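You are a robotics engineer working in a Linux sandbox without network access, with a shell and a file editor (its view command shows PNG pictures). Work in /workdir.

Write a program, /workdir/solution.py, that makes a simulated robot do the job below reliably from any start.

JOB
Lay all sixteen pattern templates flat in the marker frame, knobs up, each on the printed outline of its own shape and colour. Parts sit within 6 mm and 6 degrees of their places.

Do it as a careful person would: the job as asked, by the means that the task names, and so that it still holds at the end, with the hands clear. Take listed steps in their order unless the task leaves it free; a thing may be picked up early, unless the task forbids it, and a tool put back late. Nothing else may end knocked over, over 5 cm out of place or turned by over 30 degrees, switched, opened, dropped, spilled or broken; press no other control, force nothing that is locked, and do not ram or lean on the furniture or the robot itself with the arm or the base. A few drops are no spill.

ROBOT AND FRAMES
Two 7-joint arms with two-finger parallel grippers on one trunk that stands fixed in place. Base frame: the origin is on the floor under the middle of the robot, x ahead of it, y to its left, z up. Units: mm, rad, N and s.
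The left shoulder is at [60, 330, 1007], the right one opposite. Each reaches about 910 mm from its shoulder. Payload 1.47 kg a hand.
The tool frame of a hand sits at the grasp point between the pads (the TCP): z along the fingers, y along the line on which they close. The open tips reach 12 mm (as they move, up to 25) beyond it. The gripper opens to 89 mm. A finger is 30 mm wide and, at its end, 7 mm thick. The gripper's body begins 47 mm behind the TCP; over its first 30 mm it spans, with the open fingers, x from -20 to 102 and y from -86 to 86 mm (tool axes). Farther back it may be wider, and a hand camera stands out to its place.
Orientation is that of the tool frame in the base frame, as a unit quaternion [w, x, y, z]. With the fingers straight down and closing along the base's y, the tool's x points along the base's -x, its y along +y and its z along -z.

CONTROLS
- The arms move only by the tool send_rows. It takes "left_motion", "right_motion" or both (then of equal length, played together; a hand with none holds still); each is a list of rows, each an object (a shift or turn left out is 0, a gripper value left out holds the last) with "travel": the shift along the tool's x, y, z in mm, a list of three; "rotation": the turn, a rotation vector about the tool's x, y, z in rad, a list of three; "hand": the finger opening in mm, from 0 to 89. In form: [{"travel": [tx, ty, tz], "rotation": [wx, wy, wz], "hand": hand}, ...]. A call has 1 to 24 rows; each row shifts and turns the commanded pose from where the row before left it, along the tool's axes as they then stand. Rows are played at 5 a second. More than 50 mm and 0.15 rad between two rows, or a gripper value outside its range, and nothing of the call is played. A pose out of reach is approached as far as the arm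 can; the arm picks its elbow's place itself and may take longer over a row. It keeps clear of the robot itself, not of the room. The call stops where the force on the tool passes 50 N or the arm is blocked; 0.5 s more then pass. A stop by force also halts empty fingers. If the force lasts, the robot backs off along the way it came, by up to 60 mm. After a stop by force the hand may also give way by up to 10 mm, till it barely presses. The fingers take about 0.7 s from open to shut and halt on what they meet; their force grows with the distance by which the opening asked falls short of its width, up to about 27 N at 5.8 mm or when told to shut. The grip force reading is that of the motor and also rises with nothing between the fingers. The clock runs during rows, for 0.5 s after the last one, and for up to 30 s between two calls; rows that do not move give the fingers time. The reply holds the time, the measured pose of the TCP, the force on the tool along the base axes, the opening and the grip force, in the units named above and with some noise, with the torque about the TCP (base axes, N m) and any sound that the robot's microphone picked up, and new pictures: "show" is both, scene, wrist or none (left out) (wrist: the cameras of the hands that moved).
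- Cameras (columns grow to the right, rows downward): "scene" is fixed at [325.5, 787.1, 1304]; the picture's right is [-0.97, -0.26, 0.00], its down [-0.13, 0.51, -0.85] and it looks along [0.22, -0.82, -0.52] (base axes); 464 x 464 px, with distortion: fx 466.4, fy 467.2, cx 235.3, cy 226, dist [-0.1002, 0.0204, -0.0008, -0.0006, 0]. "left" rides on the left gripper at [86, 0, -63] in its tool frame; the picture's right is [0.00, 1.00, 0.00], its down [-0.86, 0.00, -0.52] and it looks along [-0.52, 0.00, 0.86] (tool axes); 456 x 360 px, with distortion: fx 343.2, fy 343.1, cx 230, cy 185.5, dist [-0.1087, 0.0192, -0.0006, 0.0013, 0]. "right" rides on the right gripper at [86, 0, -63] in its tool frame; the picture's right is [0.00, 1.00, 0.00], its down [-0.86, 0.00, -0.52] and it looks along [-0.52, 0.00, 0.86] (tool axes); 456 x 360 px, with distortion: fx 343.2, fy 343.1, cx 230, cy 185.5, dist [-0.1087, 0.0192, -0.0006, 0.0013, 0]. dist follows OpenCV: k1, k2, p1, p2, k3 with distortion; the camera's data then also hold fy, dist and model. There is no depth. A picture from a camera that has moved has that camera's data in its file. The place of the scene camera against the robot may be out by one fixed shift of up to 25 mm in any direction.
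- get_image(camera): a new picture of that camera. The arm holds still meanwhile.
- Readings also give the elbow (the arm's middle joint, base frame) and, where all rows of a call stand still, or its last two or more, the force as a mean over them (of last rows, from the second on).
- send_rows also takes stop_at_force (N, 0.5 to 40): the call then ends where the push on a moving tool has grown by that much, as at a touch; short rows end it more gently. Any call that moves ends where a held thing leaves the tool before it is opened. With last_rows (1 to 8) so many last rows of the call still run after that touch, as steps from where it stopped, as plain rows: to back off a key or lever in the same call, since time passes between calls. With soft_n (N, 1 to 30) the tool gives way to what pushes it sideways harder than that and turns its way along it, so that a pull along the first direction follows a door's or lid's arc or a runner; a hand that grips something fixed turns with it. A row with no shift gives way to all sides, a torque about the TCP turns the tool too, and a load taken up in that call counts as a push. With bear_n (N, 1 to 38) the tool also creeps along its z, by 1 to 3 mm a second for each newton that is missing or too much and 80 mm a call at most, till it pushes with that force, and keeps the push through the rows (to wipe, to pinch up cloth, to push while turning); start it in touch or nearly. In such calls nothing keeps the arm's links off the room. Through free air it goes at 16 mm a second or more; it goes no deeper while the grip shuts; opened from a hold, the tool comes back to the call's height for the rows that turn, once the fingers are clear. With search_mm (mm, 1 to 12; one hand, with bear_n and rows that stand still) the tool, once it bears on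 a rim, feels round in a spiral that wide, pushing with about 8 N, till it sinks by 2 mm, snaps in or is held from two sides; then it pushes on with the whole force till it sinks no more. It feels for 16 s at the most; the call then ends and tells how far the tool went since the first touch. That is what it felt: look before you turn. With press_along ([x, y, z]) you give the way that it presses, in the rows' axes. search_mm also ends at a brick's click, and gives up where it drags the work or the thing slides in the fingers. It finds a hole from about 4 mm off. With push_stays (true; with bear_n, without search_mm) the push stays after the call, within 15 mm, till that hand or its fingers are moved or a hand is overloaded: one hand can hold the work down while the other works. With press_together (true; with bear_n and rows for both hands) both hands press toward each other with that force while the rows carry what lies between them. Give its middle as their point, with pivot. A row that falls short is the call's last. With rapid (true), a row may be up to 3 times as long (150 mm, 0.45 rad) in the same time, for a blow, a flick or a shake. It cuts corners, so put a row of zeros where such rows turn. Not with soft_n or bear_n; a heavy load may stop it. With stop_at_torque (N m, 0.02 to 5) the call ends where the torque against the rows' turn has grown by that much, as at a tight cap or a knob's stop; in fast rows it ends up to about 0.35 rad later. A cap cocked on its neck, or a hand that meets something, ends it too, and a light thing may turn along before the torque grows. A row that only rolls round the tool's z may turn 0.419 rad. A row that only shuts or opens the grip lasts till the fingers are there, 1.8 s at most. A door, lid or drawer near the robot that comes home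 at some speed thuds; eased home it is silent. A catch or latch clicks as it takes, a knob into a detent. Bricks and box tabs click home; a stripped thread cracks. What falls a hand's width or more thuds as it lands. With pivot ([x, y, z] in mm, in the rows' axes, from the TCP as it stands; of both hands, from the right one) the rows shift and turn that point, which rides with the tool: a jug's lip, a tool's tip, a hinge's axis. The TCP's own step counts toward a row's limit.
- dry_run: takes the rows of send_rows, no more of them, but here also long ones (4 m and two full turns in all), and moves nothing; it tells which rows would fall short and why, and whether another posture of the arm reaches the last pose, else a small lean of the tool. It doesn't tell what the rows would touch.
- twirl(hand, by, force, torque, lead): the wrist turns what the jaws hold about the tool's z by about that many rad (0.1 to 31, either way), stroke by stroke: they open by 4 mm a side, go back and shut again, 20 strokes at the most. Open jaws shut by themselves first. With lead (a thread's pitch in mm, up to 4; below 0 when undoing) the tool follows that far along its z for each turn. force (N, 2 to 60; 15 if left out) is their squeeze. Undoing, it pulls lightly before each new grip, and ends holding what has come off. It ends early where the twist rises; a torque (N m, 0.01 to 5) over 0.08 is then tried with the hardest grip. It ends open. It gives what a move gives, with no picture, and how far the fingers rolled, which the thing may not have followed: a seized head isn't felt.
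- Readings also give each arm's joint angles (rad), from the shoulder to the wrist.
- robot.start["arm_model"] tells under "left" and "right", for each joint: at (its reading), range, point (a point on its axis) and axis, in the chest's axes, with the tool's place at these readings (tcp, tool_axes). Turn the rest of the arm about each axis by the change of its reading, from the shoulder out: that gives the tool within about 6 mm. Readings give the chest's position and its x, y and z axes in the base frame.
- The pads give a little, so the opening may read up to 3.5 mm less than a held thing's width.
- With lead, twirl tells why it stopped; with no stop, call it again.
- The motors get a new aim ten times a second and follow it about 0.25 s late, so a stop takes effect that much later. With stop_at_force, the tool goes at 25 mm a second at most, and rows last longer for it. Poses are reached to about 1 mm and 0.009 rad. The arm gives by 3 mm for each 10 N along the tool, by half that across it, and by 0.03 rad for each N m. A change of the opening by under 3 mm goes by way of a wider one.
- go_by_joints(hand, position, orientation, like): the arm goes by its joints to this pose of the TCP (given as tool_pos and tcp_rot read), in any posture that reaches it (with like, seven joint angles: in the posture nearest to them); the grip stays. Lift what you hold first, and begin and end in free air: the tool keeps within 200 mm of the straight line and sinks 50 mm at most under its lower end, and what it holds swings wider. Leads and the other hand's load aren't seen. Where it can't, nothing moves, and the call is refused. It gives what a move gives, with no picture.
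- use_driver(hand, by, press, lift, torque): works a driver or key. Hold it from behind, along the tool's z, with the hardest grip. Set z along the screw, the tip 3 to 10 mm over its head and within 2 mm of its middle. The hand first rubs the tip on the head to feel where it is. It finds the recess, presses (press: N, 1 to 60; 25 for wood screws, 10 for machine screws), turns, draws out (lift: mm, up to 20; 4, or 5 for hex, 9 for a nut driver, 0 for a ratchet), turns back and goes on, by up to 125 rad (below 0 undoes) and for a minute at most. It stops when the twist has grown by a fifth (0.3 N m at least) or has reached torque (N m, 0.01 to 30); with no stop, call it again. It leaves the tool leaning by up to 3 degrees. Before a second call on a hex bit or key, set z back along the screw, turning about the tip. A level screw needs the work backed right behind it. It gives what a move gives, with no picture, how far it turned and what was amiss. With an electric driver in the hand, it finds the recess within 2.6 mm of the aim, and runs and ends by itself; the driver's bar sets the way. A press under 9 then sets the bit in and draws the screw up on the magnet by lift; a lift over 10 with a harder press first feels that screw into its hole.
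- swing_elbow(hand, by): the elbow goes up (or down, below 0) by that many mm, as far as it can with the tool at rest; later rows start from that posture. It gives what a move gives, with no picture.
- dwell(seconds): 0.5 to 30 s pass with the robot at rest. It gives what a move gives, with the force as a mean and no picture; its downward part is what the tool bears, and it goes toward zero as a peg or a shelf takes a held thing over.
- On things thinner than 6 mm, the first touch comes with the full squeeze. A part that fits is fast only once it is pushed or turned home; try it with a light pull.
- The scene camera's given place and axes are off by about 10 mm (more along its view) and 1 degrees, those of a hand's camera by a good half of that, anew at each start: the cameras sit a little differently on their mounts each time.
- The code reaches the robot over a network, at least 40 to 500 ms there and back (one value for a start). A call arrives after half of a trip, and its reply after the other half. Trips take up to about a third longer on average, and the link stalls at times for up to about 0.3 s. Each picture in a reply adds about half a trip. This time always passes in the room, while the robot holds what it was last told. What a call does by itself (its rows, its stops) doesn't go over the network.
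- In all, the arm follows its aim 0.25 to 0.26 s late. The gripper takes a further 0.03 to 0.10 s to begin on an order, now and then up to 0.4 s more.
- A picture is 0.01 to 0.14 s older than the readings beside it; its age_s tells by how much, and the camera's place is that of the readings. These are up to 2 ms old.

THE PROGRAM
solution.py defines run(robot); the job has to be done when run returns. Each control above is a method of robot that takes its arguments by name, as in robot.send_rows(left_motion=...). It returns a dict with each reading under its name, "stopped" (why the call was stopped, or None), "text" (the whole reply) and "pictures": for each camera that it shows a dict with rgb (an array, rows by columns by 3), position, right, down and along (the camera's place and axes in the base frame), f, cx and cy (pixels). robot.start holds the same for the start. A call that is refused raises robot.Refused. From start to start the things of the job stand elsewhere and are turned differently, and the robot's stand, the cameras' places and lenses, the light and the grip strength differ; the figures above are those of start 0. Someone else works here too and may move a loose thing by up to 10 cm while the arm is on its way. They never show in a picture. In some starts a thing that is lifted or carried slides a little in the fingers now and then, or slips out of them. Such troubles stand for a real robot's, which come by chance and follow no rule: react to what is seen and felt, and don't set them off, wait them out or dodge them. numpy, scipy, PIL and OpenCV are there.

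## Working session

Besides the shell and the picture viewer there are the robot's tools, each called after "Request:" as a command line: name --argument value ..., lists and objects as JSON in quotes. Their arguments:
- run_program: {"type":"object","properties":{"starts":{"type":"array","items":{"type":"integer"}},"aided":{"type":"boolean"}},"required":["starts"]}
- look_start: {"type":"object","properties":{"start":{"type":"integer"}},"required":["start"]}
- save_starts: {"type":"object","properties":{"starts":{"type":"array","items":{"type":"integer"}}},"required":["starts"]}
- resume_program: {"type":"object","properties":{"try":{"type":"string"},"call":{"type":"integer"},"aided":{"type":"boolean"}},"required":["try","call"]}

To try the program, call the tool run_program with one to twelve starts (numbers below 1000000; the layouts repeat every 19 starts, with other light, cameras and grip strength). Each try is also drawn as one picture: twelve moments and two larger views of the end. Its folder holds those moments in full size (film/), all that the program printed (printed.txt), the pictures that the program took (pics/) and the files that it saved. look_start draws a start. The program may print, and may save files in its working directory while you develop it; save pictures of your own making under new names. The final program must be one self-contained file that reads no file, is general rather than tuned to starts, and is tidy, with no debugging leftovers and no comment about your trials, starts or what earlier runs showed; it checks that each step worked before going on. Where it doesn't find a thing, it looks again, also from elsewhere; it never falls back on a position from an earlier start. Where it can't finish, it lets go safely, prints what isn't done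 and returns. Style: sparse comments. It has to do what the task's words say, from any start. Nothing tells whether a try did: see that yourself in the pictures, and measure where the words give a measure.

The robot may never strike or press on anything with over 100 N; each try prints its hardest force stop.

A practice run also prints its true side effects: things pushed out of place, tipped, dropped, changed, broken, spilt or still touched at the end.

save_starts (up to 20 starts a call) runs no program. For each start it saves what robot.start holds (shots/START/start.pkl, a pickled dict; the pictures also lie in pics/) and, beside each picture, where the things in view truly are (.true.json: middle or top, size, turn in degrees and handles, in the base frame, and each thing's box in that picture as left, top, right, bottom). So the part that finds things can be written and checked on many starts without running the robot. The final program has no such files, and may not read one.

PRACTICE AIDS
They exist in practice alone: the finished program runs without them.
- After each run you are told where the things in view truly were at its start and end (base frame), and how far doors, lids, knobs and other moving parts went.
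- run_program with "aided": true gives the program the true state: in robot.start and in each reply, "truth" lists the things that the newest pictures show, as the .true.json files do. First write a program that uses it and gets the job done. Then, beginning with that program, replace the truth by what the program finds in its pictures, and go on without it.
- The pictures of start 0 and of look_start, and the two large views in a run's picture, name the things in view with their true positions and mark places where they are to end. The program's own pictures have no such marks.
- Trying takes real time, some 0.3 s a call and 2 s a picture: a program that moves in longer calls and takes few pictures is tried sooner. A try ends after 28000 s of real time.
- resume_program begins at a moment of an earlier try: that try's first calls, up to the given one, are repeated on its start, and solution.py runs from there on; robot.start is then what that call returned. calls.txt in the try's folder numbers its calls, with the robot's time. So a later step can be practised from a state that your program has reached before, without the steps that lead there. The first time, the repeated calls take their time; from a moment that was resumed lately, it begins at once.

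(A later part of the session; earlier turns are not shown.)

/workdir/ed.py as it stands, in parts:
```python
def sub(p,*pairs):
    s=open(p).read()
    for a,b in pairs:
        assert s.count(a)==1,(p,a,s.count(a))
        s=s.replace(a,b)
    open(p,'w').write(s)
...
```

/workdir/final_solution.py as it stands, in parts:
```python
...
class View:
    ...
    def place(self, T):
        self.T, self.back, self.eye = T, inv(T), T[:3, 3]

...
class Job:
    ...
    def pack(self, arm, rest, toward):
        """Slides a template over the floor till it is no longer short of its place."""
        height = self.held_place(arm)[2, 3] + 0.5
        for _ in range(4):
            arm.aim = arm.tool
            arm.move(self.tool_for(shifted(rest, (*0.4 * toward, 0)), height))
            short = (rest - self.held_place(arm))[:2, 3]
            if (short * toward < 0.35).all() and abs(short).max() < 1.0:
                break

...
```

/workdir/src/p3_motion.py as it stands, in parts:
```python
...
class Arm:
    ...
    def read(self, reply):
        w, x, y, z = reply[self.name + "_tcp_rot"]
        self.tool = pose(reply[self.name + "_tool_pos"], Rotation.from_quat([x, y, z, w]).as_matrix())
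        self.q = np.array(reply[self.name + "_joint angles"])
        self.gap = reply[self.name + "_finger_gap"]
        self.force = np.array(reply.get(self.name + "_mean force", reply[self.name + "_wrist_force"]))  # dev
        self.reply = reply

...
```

```bash
cd /workdir && cat > /tmp/e.py <<'EOF'
from ed import *
sub('src/p3_motion.py',('reply[self.name + "_wrist_force"]))  # dev','reply[self.name + "_wrist_force"]))'))
sub('src/p6_run.py',
 ('"""Slides a template over the floor till it is no longer short of its place."""','"""Slides a template over the floor till it is at its place or bears on a neighbour."""'),
 ('if (short * toward < 0.35).all() and abs(short).max() < 1.0:','if ((short * toward < 0.35).all() and abs(short).max() < 1.0) or np.linalg.norm(arm.force[:2]) > 4:'))
EOF
PYTHONPATH=. python /tmp/e.py; python final.py; cp final_solution.py solution.py; python -c "import solution"; grep -n "#" solution.py | grep -v "# -----"; grep -n -i "open(\|pickle\|truth\|debug\|trial\|start [0-9]\|print(" solution.py; sed -n '/^# -* what is where/,/^# -* grips and places/p' solution.py
```

```text
2027 lines; long: []
unused ['run']
undefined []
91:STEEP = 0.85  # tilted by more than this, a template lies on its side
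205:# In laying order. Packing outward gathers the 1 mm gaps round the last piece of each column.
428:    # Depending on the light, a lying plate's side face passes for the plate or for its shadow.
1001:# A picture that shows too little can leave a fit without a solution.
1455:        # A laid template may only have been hidden by one that fell on it.
531:PRINT = Print()
1552:def footprint(shape, T):
1591:        others = [footprint(p.shape, p.T) for p in bench.pieces if p is not piece] + rim_outlines(bench.frame)
1600:                outline = footprint(piece.shape, level((0, 0, 0), yaw))
1670:                under = [frame] + [footprint(piece.shape, piece.T)] * int(other.T[2, 3] > piece.T[2, 3] + 3)
1671:                if gaps(footprint(other.shape, other.T), under, np.zeros((1, 2)))[0] < -1:
1690:        obstacles = rim_outlines(np.eye(4)) + [footprint(p.shape, inv(bench.frame) @ p.T) for p in bench.laid()]
1696:        gap = np.array([gaps(footprint(slot.shape, slot.T @ level((0, 0, 0), turn)), obstacles, shifts)
2007:                print(f"Trying again{' with the ' + self.move.piece.shape.name if self.move else ''}: {trouble}.")
2017:                print(f"The {arm.name} arm did not get back to its side: {trouble}.")
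2024:        print("All sixteen templates lie flat on their outlines.")
2026:        print("Not laid:", ", ".join(slot.shape.name for slot in job.bench.open_slots()), f"({trouble}).")
# ---------------------------------------------------------------- what is where

FLAT = (1.0, 1.0, 0.01, 1e-4, 1e-4, 0.03)
FROM_ABOVE = [(0, 35), (0, 42), (0, 25), (40, 33), (-40, 33), (75, 31), (-75, 31), (0, 50), (150, 5), (0, 10)]
FROM_LEFT = [(80, 10), (120, 10), (60, 25), (50, 40), (25, 50)]
FROM_RIGHT = [(-azimuth, lean) for azimuth, lean in FROM_LEFT]
FROM_BEHIND = [(150, -12), (-150, -12), (150, -20), (-150, -20), (0, 55)]
FROM_AHEAD = [(150, 25), (-150, 25), (120, 25), (-120, 25), (0, 12), (90, 35), (-90, 35), (0, 48)]


def aimed(target, distance, azimuth, lean):
    """The tool pose whose camera looks at a point from that far."""
    R = tool_turn(np.radians(azimuth), np.radians(lean))
    return pose(target - R @ (CAMERA[:3, 2] * distance + CAMERA[:3, 3]), R)


class Bench:
    """What is known of the table, and the looks that keep it up to date."""

    def __init__(self, robot):
        self.arms = [Arm(robot, "left"), Arm(robot, "right")]
        self.active = None
        self.wall = (max(arm.tool[0, 3] for arm in self.arms) + 180, 0.0)
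        self.floor = robot.start["chest position"][2] - 250
        self.frame = self.board = None
        self.pieces = []

    @property
    def table(self):
        return self.floor - FRAME_BASE - BOARD_THICK

    def laid(self):
        return [piece for piece in self.pieces if piece.slot]

    def open_slots(self):
        return [slot for slot in SLOTS if all(piece.slot is not slot for piece in self.pieces)]

    def solids(self, *without):
        return solids_of(p for p in self.pieces if p not in without) + rim_solids(self.frame)

    def room(self, without=None):
        solids = []
        if self.frame is not None:
            solids = self.solids(without) + [Solid(rectangle(*-FRAME_OUTER, *FRAME_OUTER), -FRAME_BASE, 0, self.frame)]
        if self.board is not None:
            solids.append(Solid(rectangle(*-BOARD_HALF, *BOARD_HALF), -BOARD_THICK, 0, self.board))
        return Room(self.wall, self.table, solids)

    def park(self, arm):
        if np.linalg.norm(arm.aim[:3, 3] - arm.home[:3, 3]) > 30:
            arm.travel(arm.home, self.room())

    def in_turn(self):
        return sorted(self.arms, key=lambda arm: arm is not self.active)

    def take(self, arm, tool):
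        """A picture from a tool pose; only one arm at a time is over the table."""
        self.park(self.arms[arm is self.arms[0]])
        self.active = arm
        arm.travel(tool, self.room())
        return arm.look()

    def look_at(self, arm, target, distance, ways):
        """A picture, if there is one to be had, from the first (azimuth, lean) way that the arm can take."""
        toward = target - arm.kinematics.shoulder
        bearing = np.degrees(np.arctan2(toward[1], toward[0]))
        tools = np.array([aimed(target, distance, bearing + azimuth, lean) for azimuth, lean in ways])
        good = (arm.kinematics.solve(tools)[1] > -0.05) & (self.room().slack(tools, OPEN) > 20)
        good &= (tools[:, 1, 3] * arm.side > -330) & (tools[:, 0, 3] > 230)
        for tool in tools[good][:2]:
            with suppress(Retry):
                return [self.take(arm, tool)]
        return []

    def look_round(self, point, distance=320):
        arm = self.arms[int(point[1] < 0)]
        target = np.array([min(point[0], self.wall[0] - 60), point[1], self.floor])
        return [v for ways in (FROM_ABOVE, FROM_LEFT, FROM_RIGHT) for v in self.look_at(arm, target, distance, ways)]

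    def look_at_frame(self):
        views = []
        for arm in self.in_turn():
            target = self.frame[:3, 3] + (0, 45 * arm.side, 0)
            for ways in (FROM_ABOVE, FROM_LEFT if arm.side > 0 else FROM_RIGHT, FROM_BEHIND):
                views += self.look_at(arm, target, 290, ways)
        return views

    def sweep(self, shift=0.0):
        views, middle = [], (self.frame if self.board is None else self.board)[1, 3]
        for arm in self.in_turn():
            for row, back in enumerate((120, 270, 410)):
                for side in (90, 270, 450)[::-1 if row == 1 else 1]:
                    target = np.array([self.wall[0] - back + shift / 2, middle + (side + shift) * arm.side, self.floor])
                    views += self.look_at(arm, target, 340, FROM_ABOVE)
        return views

    def first_look(self):
        """Finds the wall and the frame roughly, from where the hands can safely be."""
        views = []
        for arm in self.arms:
            views.append(arm.look())
            arm.grip(OPEN)
        for x, y, lean in ((450, 150, 60), (470, 260, 66), (430, 100, 45)):
            for arm in self.arms[::-1]:
                tool = pose((x, y * arm.side - 30, self.floor + 280), tool_turn(0.25 * arm.side, np.radians(lean)))
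                with suppress(Retry):
                    views.append(self.take(arm, tool))
                arm.gains = 72 / mat_shade([view for view in views if view.arm is arm])
            for view in views:
                view.calibrate(view.arm.mount, view.arm.gains)
            (score, p, yaw), z = max((spot_frame(Map(views, z, 5), np.radians(np.arange(0, 360, 4))), z)
                                     for z in self.floor + np.arange(-40, 41, 20))
            if score > 55000:
                self.floor, self.frame = z, level((*p, z), yaw)
                if self.find_wall(views):
                    return views
        raise GiveUp("the marker frame or the wall behind it was not found")

    def find_wall(self, views):
        score, edge, slope = spot_wall(Map(views, self.table, 1.5), self.frame[0, 3] + 110)
        if score > 8:
            self.wall = (edge + 6, slope)
        return score > 8

    def frame_in(self, view):
        """A fit of the frame's print in one picture, if there is one to be had."""
        for up in (0, 18, -18):
            fit = fit_frame([view], shifted(self.frame, UP * up), [], (20, 20, 15, 0.03, 0.03, 0.1), (12, 7, 3.5, 1.5))
            if fit.share > 0.6 and fit.found > 150:
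                self.frame = level(fit.T[:3, 3], yaw_of(fit.T))
                return [fit]
        return []

    def calibrate(self):
        """Measures how both cameras sit on their hands, with the frame's print as the target."""
        for distance, enough in ((250, 3), (280, 3), (230, 2)):
            views, groups = self.first_look(), []
            for arm in self.arms:
                target = self.frame[:3, 3] + (0, 30 * arm.side, 0)
                taken = [view for ways in (FROM_ABOVE, FROM_LEFT, FROM_RIGHT, FROM_BEHIND, FROM_AHEAD)
                         for view in self.look_at(arm, target, distance, ways)]
                groups.append([fit for view in taken for fit in self.frame_in(view)])
                views += taken
            if min(map(len, groups)) < enough:
                continue
            frame, mounts, residual = fit_mounts(groups, self.frame)
            if residual < 0.5:
                self.frame, self.floor = frame, frame[2, 3]
                for arm, mount in zip(self.arms, mounts):
                    arm.mount = mount
                for view in views:
                    view.calibrate(view.arm.mount, view.arm.gains)
                return views
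        raise GiveUp("the hand cameras could not be calibrated on the frame")

    def survey(self):
        views = self.calibrate() + self.sweep()
        self.find_wall(views)
        score, p, yaw = spot_board(Map(views, self.floor - FRAME_BASE, 2), np.radians(np.arange(-8, 8.1, 0.5)))
        if score < 20000:
            raise GiveUp("the board under the frame was not found")
        self.board = level((*p, self.floor - FRAME_BASE), yaw)
        self.update(views)

    def shift_frame(self, frame):
        frame = level((*frame[:2, 3], self.floor), yaw_of(frame))
        for piece in self.laid():
            piece.T = frame @ inv(self.frame) @ piece.T
        self.frame = frame

    def track_frame(self, views, spread=(2, 2, 0.01, 1e-4, 1e-4, 0.01), reaches=(3.5, 1.5, 0.8)):
        """Follows the frame; tells whether the pictures show it about where it was."""
        laid = [(piece.shape, inv(self.frame) @ piece.T) for piece in self.laid()]
        loose = solids_of(piece for piece in self.pieces if not piece.slot)
        fit = fit_frame(views, self.frame, loose, spread, reaches, laid)
        if fit.share > 0.55 and fit.found >= 15:
            self.shift_frame(fit.T)
        return fit.share > 0.55 or fit.tried < 15

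    def find_frame(self):
        for distance in (380, 430):
            views = self.look_round(self.frame[:3, 3], distance)
            _, p, yaw = spot_frame(Map(views, self.floor, 3), np.radians(np.arange(0, 360, 3)))
            if views:
                self.shift_frame(level((*p, self.floor), yaw))
                if self.track_frame(views, (15, 15, 0.01, 1e-4, 1e-4, 0.1), (10, 6, 3, 1.5)):
                    for piece in self.pieces:
                        piece.slot = self.slot_of(piece)
                    return views
        raise Retry("the frame was not found again")

    def settle(self, piece):
        """A template that is all but level lies on the frame's floor, the board or the table."""
        p = piece.T[:3, 3]
        z = self.table + BOARD_THICK * within(self.board, BOARD_HALF, p)
        z = self.floor if within(self.frame, FRAME_INNER, p) else z
        piece.slot = self.slot_of(piece)
        if piece.slot or (tilt_of(piece.T) < 0.07 and abs(p[2] - z) < 3.5):
            solids = self.solids(piece)
            free = fit_piece(piece.shape, piece.T, piece.views, solids, (1, 1, 1, 0.02, 0.02, 0.02), (1,))
            flat = fit_piece(piece.shape, level((*p[:2], z), yaw_of(piece.T)), piece.views, solids, FLAT, (2.5, 1))
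            if piece.slot or abs(p[2] - z) < 1.0 or flat.share > free.share - 0.12:
                piece.T = flat.T

    def slot_of(self, piece):
        """The slot in which a template lies flat, if any."""
        place = inv(self.frame) @ piece.T
        if place[2, 3] < 1.2 and tilt_of(place) < 0.08:
            for slot in SLOTS:
                off = inv(slot.T) @ place
                if (slot.shape is piece.shape and np.linalg.norm(off[:2, 3]) < 4.8
                        and min(abs(wrap(yaw_of(off) - turn)) for turn in slot.shape.turns) < 0.075):
                    return slot
        return None

    def confirm(self, piece, views):
        """Refits a template to new pictures; False where they show that it is no longer there."""
        views = best_views(views, piece.T[:3, 3], 4)
        if not views:
            return True
        spread = (2, 2, 1.5, 0.03, 0.03, 0.03)
        fit = fit_piece(piece.shape, piece.T, views, self.solids(piece), spread, (4, 2, 1))
        share = max(map(fit.share_in, views))
        if share < 0.6:
            return fit.tried < 12 or (share > 0.4 and not piece.slot)
        if len(views) > 1 and fit.error[2] < 0.4:
            piece.T, piece.views = fit.T, views
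            self.settle(piece)
        return True

    def on_bench(self, point):
        return within(self.board, BOARD_HALF + (170, 230), point) and self.room().to_wall(point) > -10

    def update(self, views):
        """Checks the frame and the known templates in new pictures, and adds the other templates in them."""
        on_frame = best_views(views[::-1], self.frame[:3, 3], 3)
        if on_frame and not self.track_frame(on_frame):
            views = self.find_frame()
        gone = [piece for piece in self.pieces if not self.confirm(piece, views)]
        self.pieces = [piece for piece in self.pieces if piece not in gone]
        for slot in self.open_slots():
            T = shifted(self.frame @ slot.T, self.frame[:3, :2] @ slot.pack * 0.7)
            if all(np.linalg.norm((piece.T - T)[:2, 3]) > 15 for piece in self.pieces):
                piece = Piece(slot.shape, T)
                if self.confirm(piece, views) and piece.slot and painted(piece):
                    self.pieces.append(piece)
        for piece in find_pieces(views, self.pieces, rim_solids(self.frame), self.room(), self.on_bench):
            self.pieces.append(piece)
            self.settle(piece)
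        # A laid template may only have been hidden by one that fell on it.
        self.pieces += [piece for piece in gone if piece.slot in self.open_slots() and self.confirm(piece, views)]

    def missing(self):
        return [shape for shape in SHAPES.values()
                if sum(piece.shape is shape for piece in self.pieces) < sum(slot.shape is shape for slot in SLOTS)]

    def inspect(self, point):
        """Looks at a place from three sides, also for missing templates that have tumbled over."""
        views = self.look_round(point)
        self.update(views)
        for shape in self.missing() if views else []:
            piece = search(shape, views, self.solids(), self.room().solids, np.r_[point[:2], self.table])
            if piece:
                self.pieces.append(piece)
                self.settle(piece)

    def look_again(self, shift, near):
        """Goes over the whole table, and then place by place while a template is missing."""
        self.update(self.sweep(shift) + self.look_at_frame())
        places = apply(self.board, block_points([-110, 90], np.arange(-450, 451, 180), [0]) + (shift / 2, shift, 0))
        for place in sorted(places, key=lambda place: np.linalg.norm(place - near)):
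            if self.missing():
                self.inspect(place)


# ---------------------------------------------------------------- grips and places
```

```bash
cd /workdir && sed -n '/^# -* a template in the fingers/,$p' final_solution.py
```

```text
# ---------------------------------------------------------------- a template in the fingers

class Hold:
    """A template's pose in the tool, followed by comparing with the picture taken as it was gripped."""

    CELL, PATCH = 0.4, 10
    SLIPS = ((0.15, 0.1, 0.05, 0.001, 0.001, 0.12), (0.15, 0.1, 3, 0.002, 0.004, 0.12), (3, 0.3, 3, 0.004, 0.05, 0.12))
    PLAN = raised(np.stack(np.meshgrid(*[np.arange(-125, 126) * CELL] * 2), -1), PLATE)

    def __init__(self, shape, grip):
        self.shape, self.T = shape, inv(squared(grip))
        self.plan, self.letters = None, []

    def learn(self, view, piece, solids):
        """Measures the template in the shut fingers, and notes the lettering on its plate."""
        z = unit((inv(view.tool) @ piece.T)[:3, 2] * (1, 0, 1))
        y = unit(np.cross(z, view.tool[:3, :3].T @ piece.T[:3, 0]))
        knob = apply(inv(view.tool) @ piece.T, UP * 16) * (1, 0, 1)
        self.T = pose(knob - 16 * z, np.column_stack([np.cross(y, z), y, z]))
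        unsure = tilt_of(piece.T) > 1e-3
        fit = self.fit(view, lambda T, reach: piece_marks(view, T, self.shape, solids, reach),
                       (0.7, 0.25, 0.02 + 0.2 * unsure, 0.002, 0.001 + 0.01 * unsure, 0.02), (2.5, 1.2, 1.0))
        self.T = inv(view.tool) @ fit.T
        self.plan = self.plate(view, fit.T)
        points = self.PLAN.reshape(-1, 3)
        plate, knob = self.shape.solids(fit.T)
        free = (plate.distance(apply(fit.T, points - UP)) < -0.9) & view.visible(apply(fit.T, points), [knob], 1.0)
        free = cv2.erode(free.reshape(self.plan.shape).astype(np.uint8), disc(1.4 * self.PATCH), borderValue=0)
        free &= cv2.cornerMinEigenVal(self.plan, 9) > 0.002
        letters = cv2.goodFeaturesToTrack(self.plan, 8, 0.1, self.PATCH, mask=free, blockSize=9)
        self.letters = [] if letters is None else letters[:, 0].astype(int)

    def axes(self):
        closing = self.T[1, :3]
        return np.column_stack([np.cross(closing, UP), closing, UP])

    def fit(self, view, measure, spread, reaches):
        return Fit(view.tool @ self.T, measure, spread, reaches, axes=self.axes())

    def plate(self, view, T):
        return brightness(view.sample(view.project(apply(T, self.PLAN)))).astype(np.float32)

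    def letter_marks(self, view, T, reach):
        h, far = self.PATCH, int(reach / self.CELL) + 2
        seen = np.pad(self.plate(view, T), far, "edge")
        points, found = [], []
        for u, v in self.letters:
            match = cv2.matchTemplate(seen[v - h:v + h + 2 * far + 1, u - h:u + h + 2 * far + 1],
                                      self.plan[v - h:v + h + 1, u - h:u + h + 1], cv2.TM_CCOEFF_NORMED)
            _, best, _, (i, j) = cv2.minMaxLoc(match)
            if best > 0.8 and 0 < min(i, j) and max(i, j) < 2 * far:
                a, c = match[(j, j - 1), (i - 1, i)], match[(j, j + 1), (i + 1, i)]
                shift = np.array([i, j]) - far + 0.5 * (a - c) / np.minimum(a - 2 * best + c, -1e-9)
                points += [self.PLAN[v, u]] * 2
                found += [self.PLAN[v, u] + raised(shift * self.CELL, 0.0)] * 2
        count = len(points)
        return Marks(view, np.reshape(points, (-1, 3)), np.tile(np.eye(2), (count // 2, 1)),
                     view.project(apply(T, np.reshape(found, (-1, 3)))), np.full(count, 0.2),
                     2 * len(self.letters), far)

    def follow(self, view, solids):
        """Takes account of any slip; tells whether the picture shows the template in the fingers."""
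        def measure(T, reach):
            marks = piece_marks(view, T, self.shape, solids, reach)
            for m in marks:
                m.sigma = np.hypot(m.sigma, 0.45)
            return marks + [self.letter_marks(view, T, reach)]

        fit = self.fit(view, measure, (0.1, 0.1, 0.05, 0.001, 0.001, 0.002), (1.2, 0.7))
        seen = fit.share > 0.55 and fit.found >= 8
        for spread in self.SLIPS:
            slid = self.fit(view, measure, spread, (8, 4, 2, 1, 0.7))
            seen |= slid.share > 0.6 and slid.found >= 10
            if slid.share > fit.share + 0.06 + 2 / (fit.tried + 1) and (inv(view.tool @ self.T) @ slid.T)[2, 3] < 0.8:
                fit = slid
        if seen:
            self.T = inv(view.tool) @ fit.T
        return seen


# ---------------------------------------------------------------- the job

class Job:
    def __init__(self, robot):
        self.bench = Bench(robot)
        self.planner = Planner(self.bench)
        self.move = self.hold = None
        self.last_seen = np.zeros(3)

    @property
    def held(self):
        return self.hold.T

    def follow_hand(self, arm, piece):
        piece.T = arm.tool @ self.held

    def load(self, piece):
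        return apply(self.held, np.vstack([solid.corners for solid in piece.shape.solids(np.eye(4))]))

    def lift_height(self, tool, piece):
        return self.bench.room(piece).top + 9 - apply(tool, self.load(piece))[:, 2].min()

    def check_place(self, piece, view, least=0.65):
        """Measures a template from close by, together with the earlier pictures while they agree."""
        bench, solids = self.bench, self.bench.solids(piece)
        for views, spread in (([view] + piece.views[:3], (3, 3, 5, 0.1, 0.1, 0.1)),
                              ([view], (6, 6, 1, 0.03, 0.03, 0.2))):
            fit = fit_piece(piece.shape, piece.T, views, solids, spread, (6, 3, 1.5, 0.8))
            if fit.share_in(view) > least and fit.share > least - 0.05:
                piece.T, piece.views = fit.T, views
                bench.settle(piece)
                return
        raise Retry("the template is not where it was")

    def pick(self, arm, piece, grip):
        bench = self.bench
        tool = piece.T @ grip
        gap, width = (LOOSE, PLATE) if is_pinch(grip) else (OPEN, 2 * KNOB)
        if way_in_slack(bench.room(piece), tool[None], gap)[0] < -3:
            raise Retry("no room for the fingers")
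        arm.move(backed(tool), backed(tool, 32), gap=None if gap == OPEN else gap)
        arm.trim(backed(tool, 32), 1.2)
        if not arm.feel(backed(tool, 6)) or not arm.feel(tool, step=2.0):
            if (inv(tool) @ arm.tool)[2, 3] < -4.5:
                raise Retry("the fingers met something above the template")
            arm.move(shifted(arm.aim, UP * 1.5))
        arm.grip(0, show="wrist")
        if not arm.holds() or not -3.5 < arm.gap - width < 3 + 6 * is_pinch(grip):
            raise Retry("the fingers missed the template")
        self.hold = Hold(piece.shape, grip)
        if not is_pinch(grip):
            self.hold.learn(arm.view(), piece, bench.solids(piece))
        piece.slot, piece.views = None, []
        up = shifted(arm.aim, UP * self.lift_height(arm.aim, piece))
        arm.move(shifted(arm.aim, (-1, 0, 8)), shifted(up, (-4, 0, 0)))

    def check_grip(self, arm, piece, view):
        """Measures how the template sits in the fingers."""
        if not arm.holds():
            raise Retry("the template left the fingers")
        if not self.hold.follow(view, [s for s in self.bench.solids(piece) if s.colour]):
            raise Retry("the template was not seen in the fingers")
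        self.follow_hand(arm, piece)

    def bring(self, arm, piece, target):
        tool = target @ inv(self.held)
        hover = shifted(tool, UP * self.lift_height(tool, piece))
        arm.carry(hover, self.bench.room(piece), self.load(piece), tool)
        if not arm.holds():
            raise Retry("the template left the fingers")

    def release(self, arm, piece):
        self.follow_hand(arm, piece)
        self.hold = None
        arm.grip(LOOSE)
        tool = arm.aim
        arm.move(backed(tool, 12), backed(tool, 30), backed(tool))
        arm.send([arm.aim], OPEN, show="wrist")
        return arm.view()

    def tool_for(self, place, height):
        return shifted(self.bench.frame @ place, UP * height) @ inv(self.held)

    def held_place(self, arm):
        return inv(self.bench.frame) @ arm.tool @ self.held

    def insert(self, arm, entry):
        """Lowers a template between its neighbours; tells whether it came down on the floor."""
        if not arm.feel(self.tool_for(entry, 9)):
            return False
        arm.trim(self.tool_for(entry, 8))
        touched = not arm.feel(self.tool_for(entry, -4), 2.5, 1.2)
        return touched and self.held_place(arm)[2, 3] < 2.4

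    def pack(self, arm, rest, toward):
        """Slides a template over the floor till it is at its place or bears on a neighbour."""
        height = self.held_place(arm)[2, 3] + 0.5
        for _ in range(4):
            arm.aim = arm.tool
            arm.move(self.tool_for(shifted(rest, (*0.4 * toward, 0)), height))
            short = (rest - self.held_place(arm))[:2, 3]
            if ((short * toward < 0.35).all() and abs(short).max() < 1.0) or np.linalg.norm(arm.force[:2]) > 4:
                break

    def lay(self, arm, piece, slot, turn):
        bench, turn = self.bench, level((0, 0, 0), turn)
        self.bring(arm, piece, bench.frame @ slot.T @ turn)
        for attempt in range(4):
            view = arm.look()
            self.check_grip(arm, piece, view)
            if not bench.track_frame([view]):
                raise Retry("the frame is not where it was")
            entry, rest = (place @ turn for place in self.planner.berths(slot))
            entry = shifted(entry, (*self.planner.random.normal(0, 0.3 * attempt, 2), 0))
            tool = bench.frame @ entry @ inv(self.held)
            if way_in_slack(bench.room(piece), tool[None], LOOSE)[0] < -8:
                raise Retry("no room for the fingers in the frame")
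            arm.move(shifted(tool, UP * (arm.aim[2, 3] - tool[2, 3])))
            if self.insert(arm, entry):
                break
            arm.move(shifted(arm.aim, UP * self.lift_height(arm.aim, piece)))
        else:
            raise Retry("the template did not go in")
        self.pack(arm, rest, np.sign(slot.pack))
        view = self.release(arm, piece)
        piece.T = level((*piece.T[:2, 3], bench.floor), yaw_of(piece.T))
        bench.track_frame([view])
        fit = fit_piece(piece.shape, piece.T, [view], bench.solids(piece), FLAT, (2.5, 1.2, 0.7))
        piece.T, piece.views = fit.T, [view]
        piece.slot = bench.slot_of(piece)
        if fit.share < 0.55 or piece.slot is not slot:
            raise Retry("the template does not lie on its outline")
        for other in bench.laid():
            if other is not piece and np.linalg.norm((other.T - piece.T)[:2, 3]) < 110:
                fit = fit_piece(other.shape, other.T, [view], bench.solids(other), np.multiply(FLAT, 0.2), (1.5, 0.7))
                other.T = fit.T if fit.share > 0.6 else other.T

    def set_down(self, arm, piece, rest):
        """Sets a template down at a free place; tells whether it did."""
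        grip = inv(self.held)
        target = rest @ tipped(piece.shape, grip)
        self.bring(arm, piece, target)
        tool = target @ grip
        if arm.feel(shifted(tool, UP * 5)):
            arm.feel(shifted(tool, UP * -8), 3.0, 1.5)
        if arm.tool[2, 3] > tool[2, 3] + 9:
            arm.move(shifted(arm.aim, UP * self.lift_height(arm.aim, piece)))
            return False
        view = self.release(arm, piece)
        piece.T = level((*piece.T[:2, 3], rest[2, 3]), yaw_of(piece.T))
        self.check_place(piece, view)
        return True

    def lower_here(self, arm, piece):
        arm.feel(shifted(arm.aim, UP * (self.bench.table + 20 - arm.aim[2, 3])), step=3.0)
        self.release(arm, piece)

    def put_aside(self, arm, piece):
        """Frees the hand: at a free place if one can be reached, else gently where it is."""
        with suppress(*SETBACKS):
            arm.move(shifted(arm.aim, UP * max(0, self.lift_height(arm.aim, piece))))
            for rest in self.planner.ways_to_rest(arm, piece, inv(self.held))[:3]:
                if self.set_down(arm, piece, rest):
                    return
        if self.hold and arm.holds():
            self.lower_here(arm, piece)

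    def recover(self):
        """After a move that failed: frees the hand, draws it back and finds the template anew."""
        bench, arm, piece = self.bench, self.move.arm, self.move.piece
        troubled = (arm.tool @ self.held if self.hold else piece.T)[:3, 3]
        if self.hold and arm.holds():
            self.put_aside(arm, piece)
        if self.hold:
            self.follow_hand(arm, piece)
        self.move = self.hold = None
        self.last_seen = piece.T[:3, 3]
        bench.pieces.remove(piece)
        arm.grip(OPEN)
        if arm.tool[2, 3] < bench.floor + 70:
            arm.move(backed(arm.aim, 15), backed(arm.aim, 55))
        bench.inspect(self.last_seen)
        if np.linalg.norm((self.last_seen - troubled)[:2]) > 70:
            bench.inspect(troubled)

    def make(self, move):
        arm, piece, failures = move.arm, move.piece, self.planner.failures
        least = 0.65 if move.slot or failures[piece.shape] < 2 else 0.45
        failures[piece.shape] += 1
        self.check_place(piece, self.bench.take(arm, backed(piece.T @ move.grip)), least)
        if piece.slot:
            return
        self.pick(arm, piece, move.grip)
        if move.slot:
            self.lay(arm, piece, move.slot, move.turn)
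            failures[piece.shape] = 0
        elif self.set_down(arm, piece, move.rest):
            failures[piece.shape] -= 0.5
        else:
            raise Retry("the resting place is taken")

    def work(self):
        bench, sweeps = self.bench, 0
        for _ in range(120):
            try:
                if bench.board is None:
                    bench.survey()
                if self.move:
                    self.recover()
                if not bench.open_slots():
                    bench.update(bench.look_at_frame())
                    if not bench.open_slots():
                        return
                self.move = self.planner.next_move(patient=sweeps < 2)
                if self.move:
                    self.make(self.move)
                    self.move = None
                elif sweeps < 4:
                    sweeps += 1
                    bench.look_again(50.0 * (sweeps % 3 - 1), self.last_seen)
                else:
                    raise GiveUp("no template for them was found within reach")
            except SETBACKS as trouble:
                print(f"Trying again{' with the ' + self.move.piece.shape.name if self.move else ''}: {trouble}.")
        raise GiveUp("too many steps failed")

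    def stand_clear(self):
        for arm in self.bench.in_turn():
            try:
                if self.hold and arm.holds():
                    self.lower_here(arm, self.move.piece)
                self.bench.park(arm)
            except SETBACKS as trouble:
                print(f"The {arm.name} arm did not get back to its side: {trouble}.")


def run(robot):
    job = Job(robot)
    try:
        job.work()
        print("All sixteen templates lie flat on their outlines.")
    except (GiveUp, robot.Refused, *SETBACKS) as trouble:
        print("Not laid:", ", ".join(slot.shape.name for slot in job.bench.open_slots()), f"({trouble}).")
    job.stand_clear()
```

```bash
cd /workdir && cmp solution.py final_solution.py && wc -l solution.py && python -m py_compile solution.py && ls runs | tail -15 && grep -n "open(\|import " solution.py
```

```text
2027 solution.py
019_start29
019_start30
019_start31
019_start32
019_start33
020_start1073
020_start34
020_start35
020_start36
020_start37
020_start38
020_start42
020_start43
020_start46
020_start52345
6:from collections import Counter
7:from contextlib import suppress
9:import cv2
10:import numpy as np
11:from scipy.ndimage import gaussian_filter1d
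12:from scipy.optimize import least_squares
13:from scipy.spatial.transform import Rotation
```

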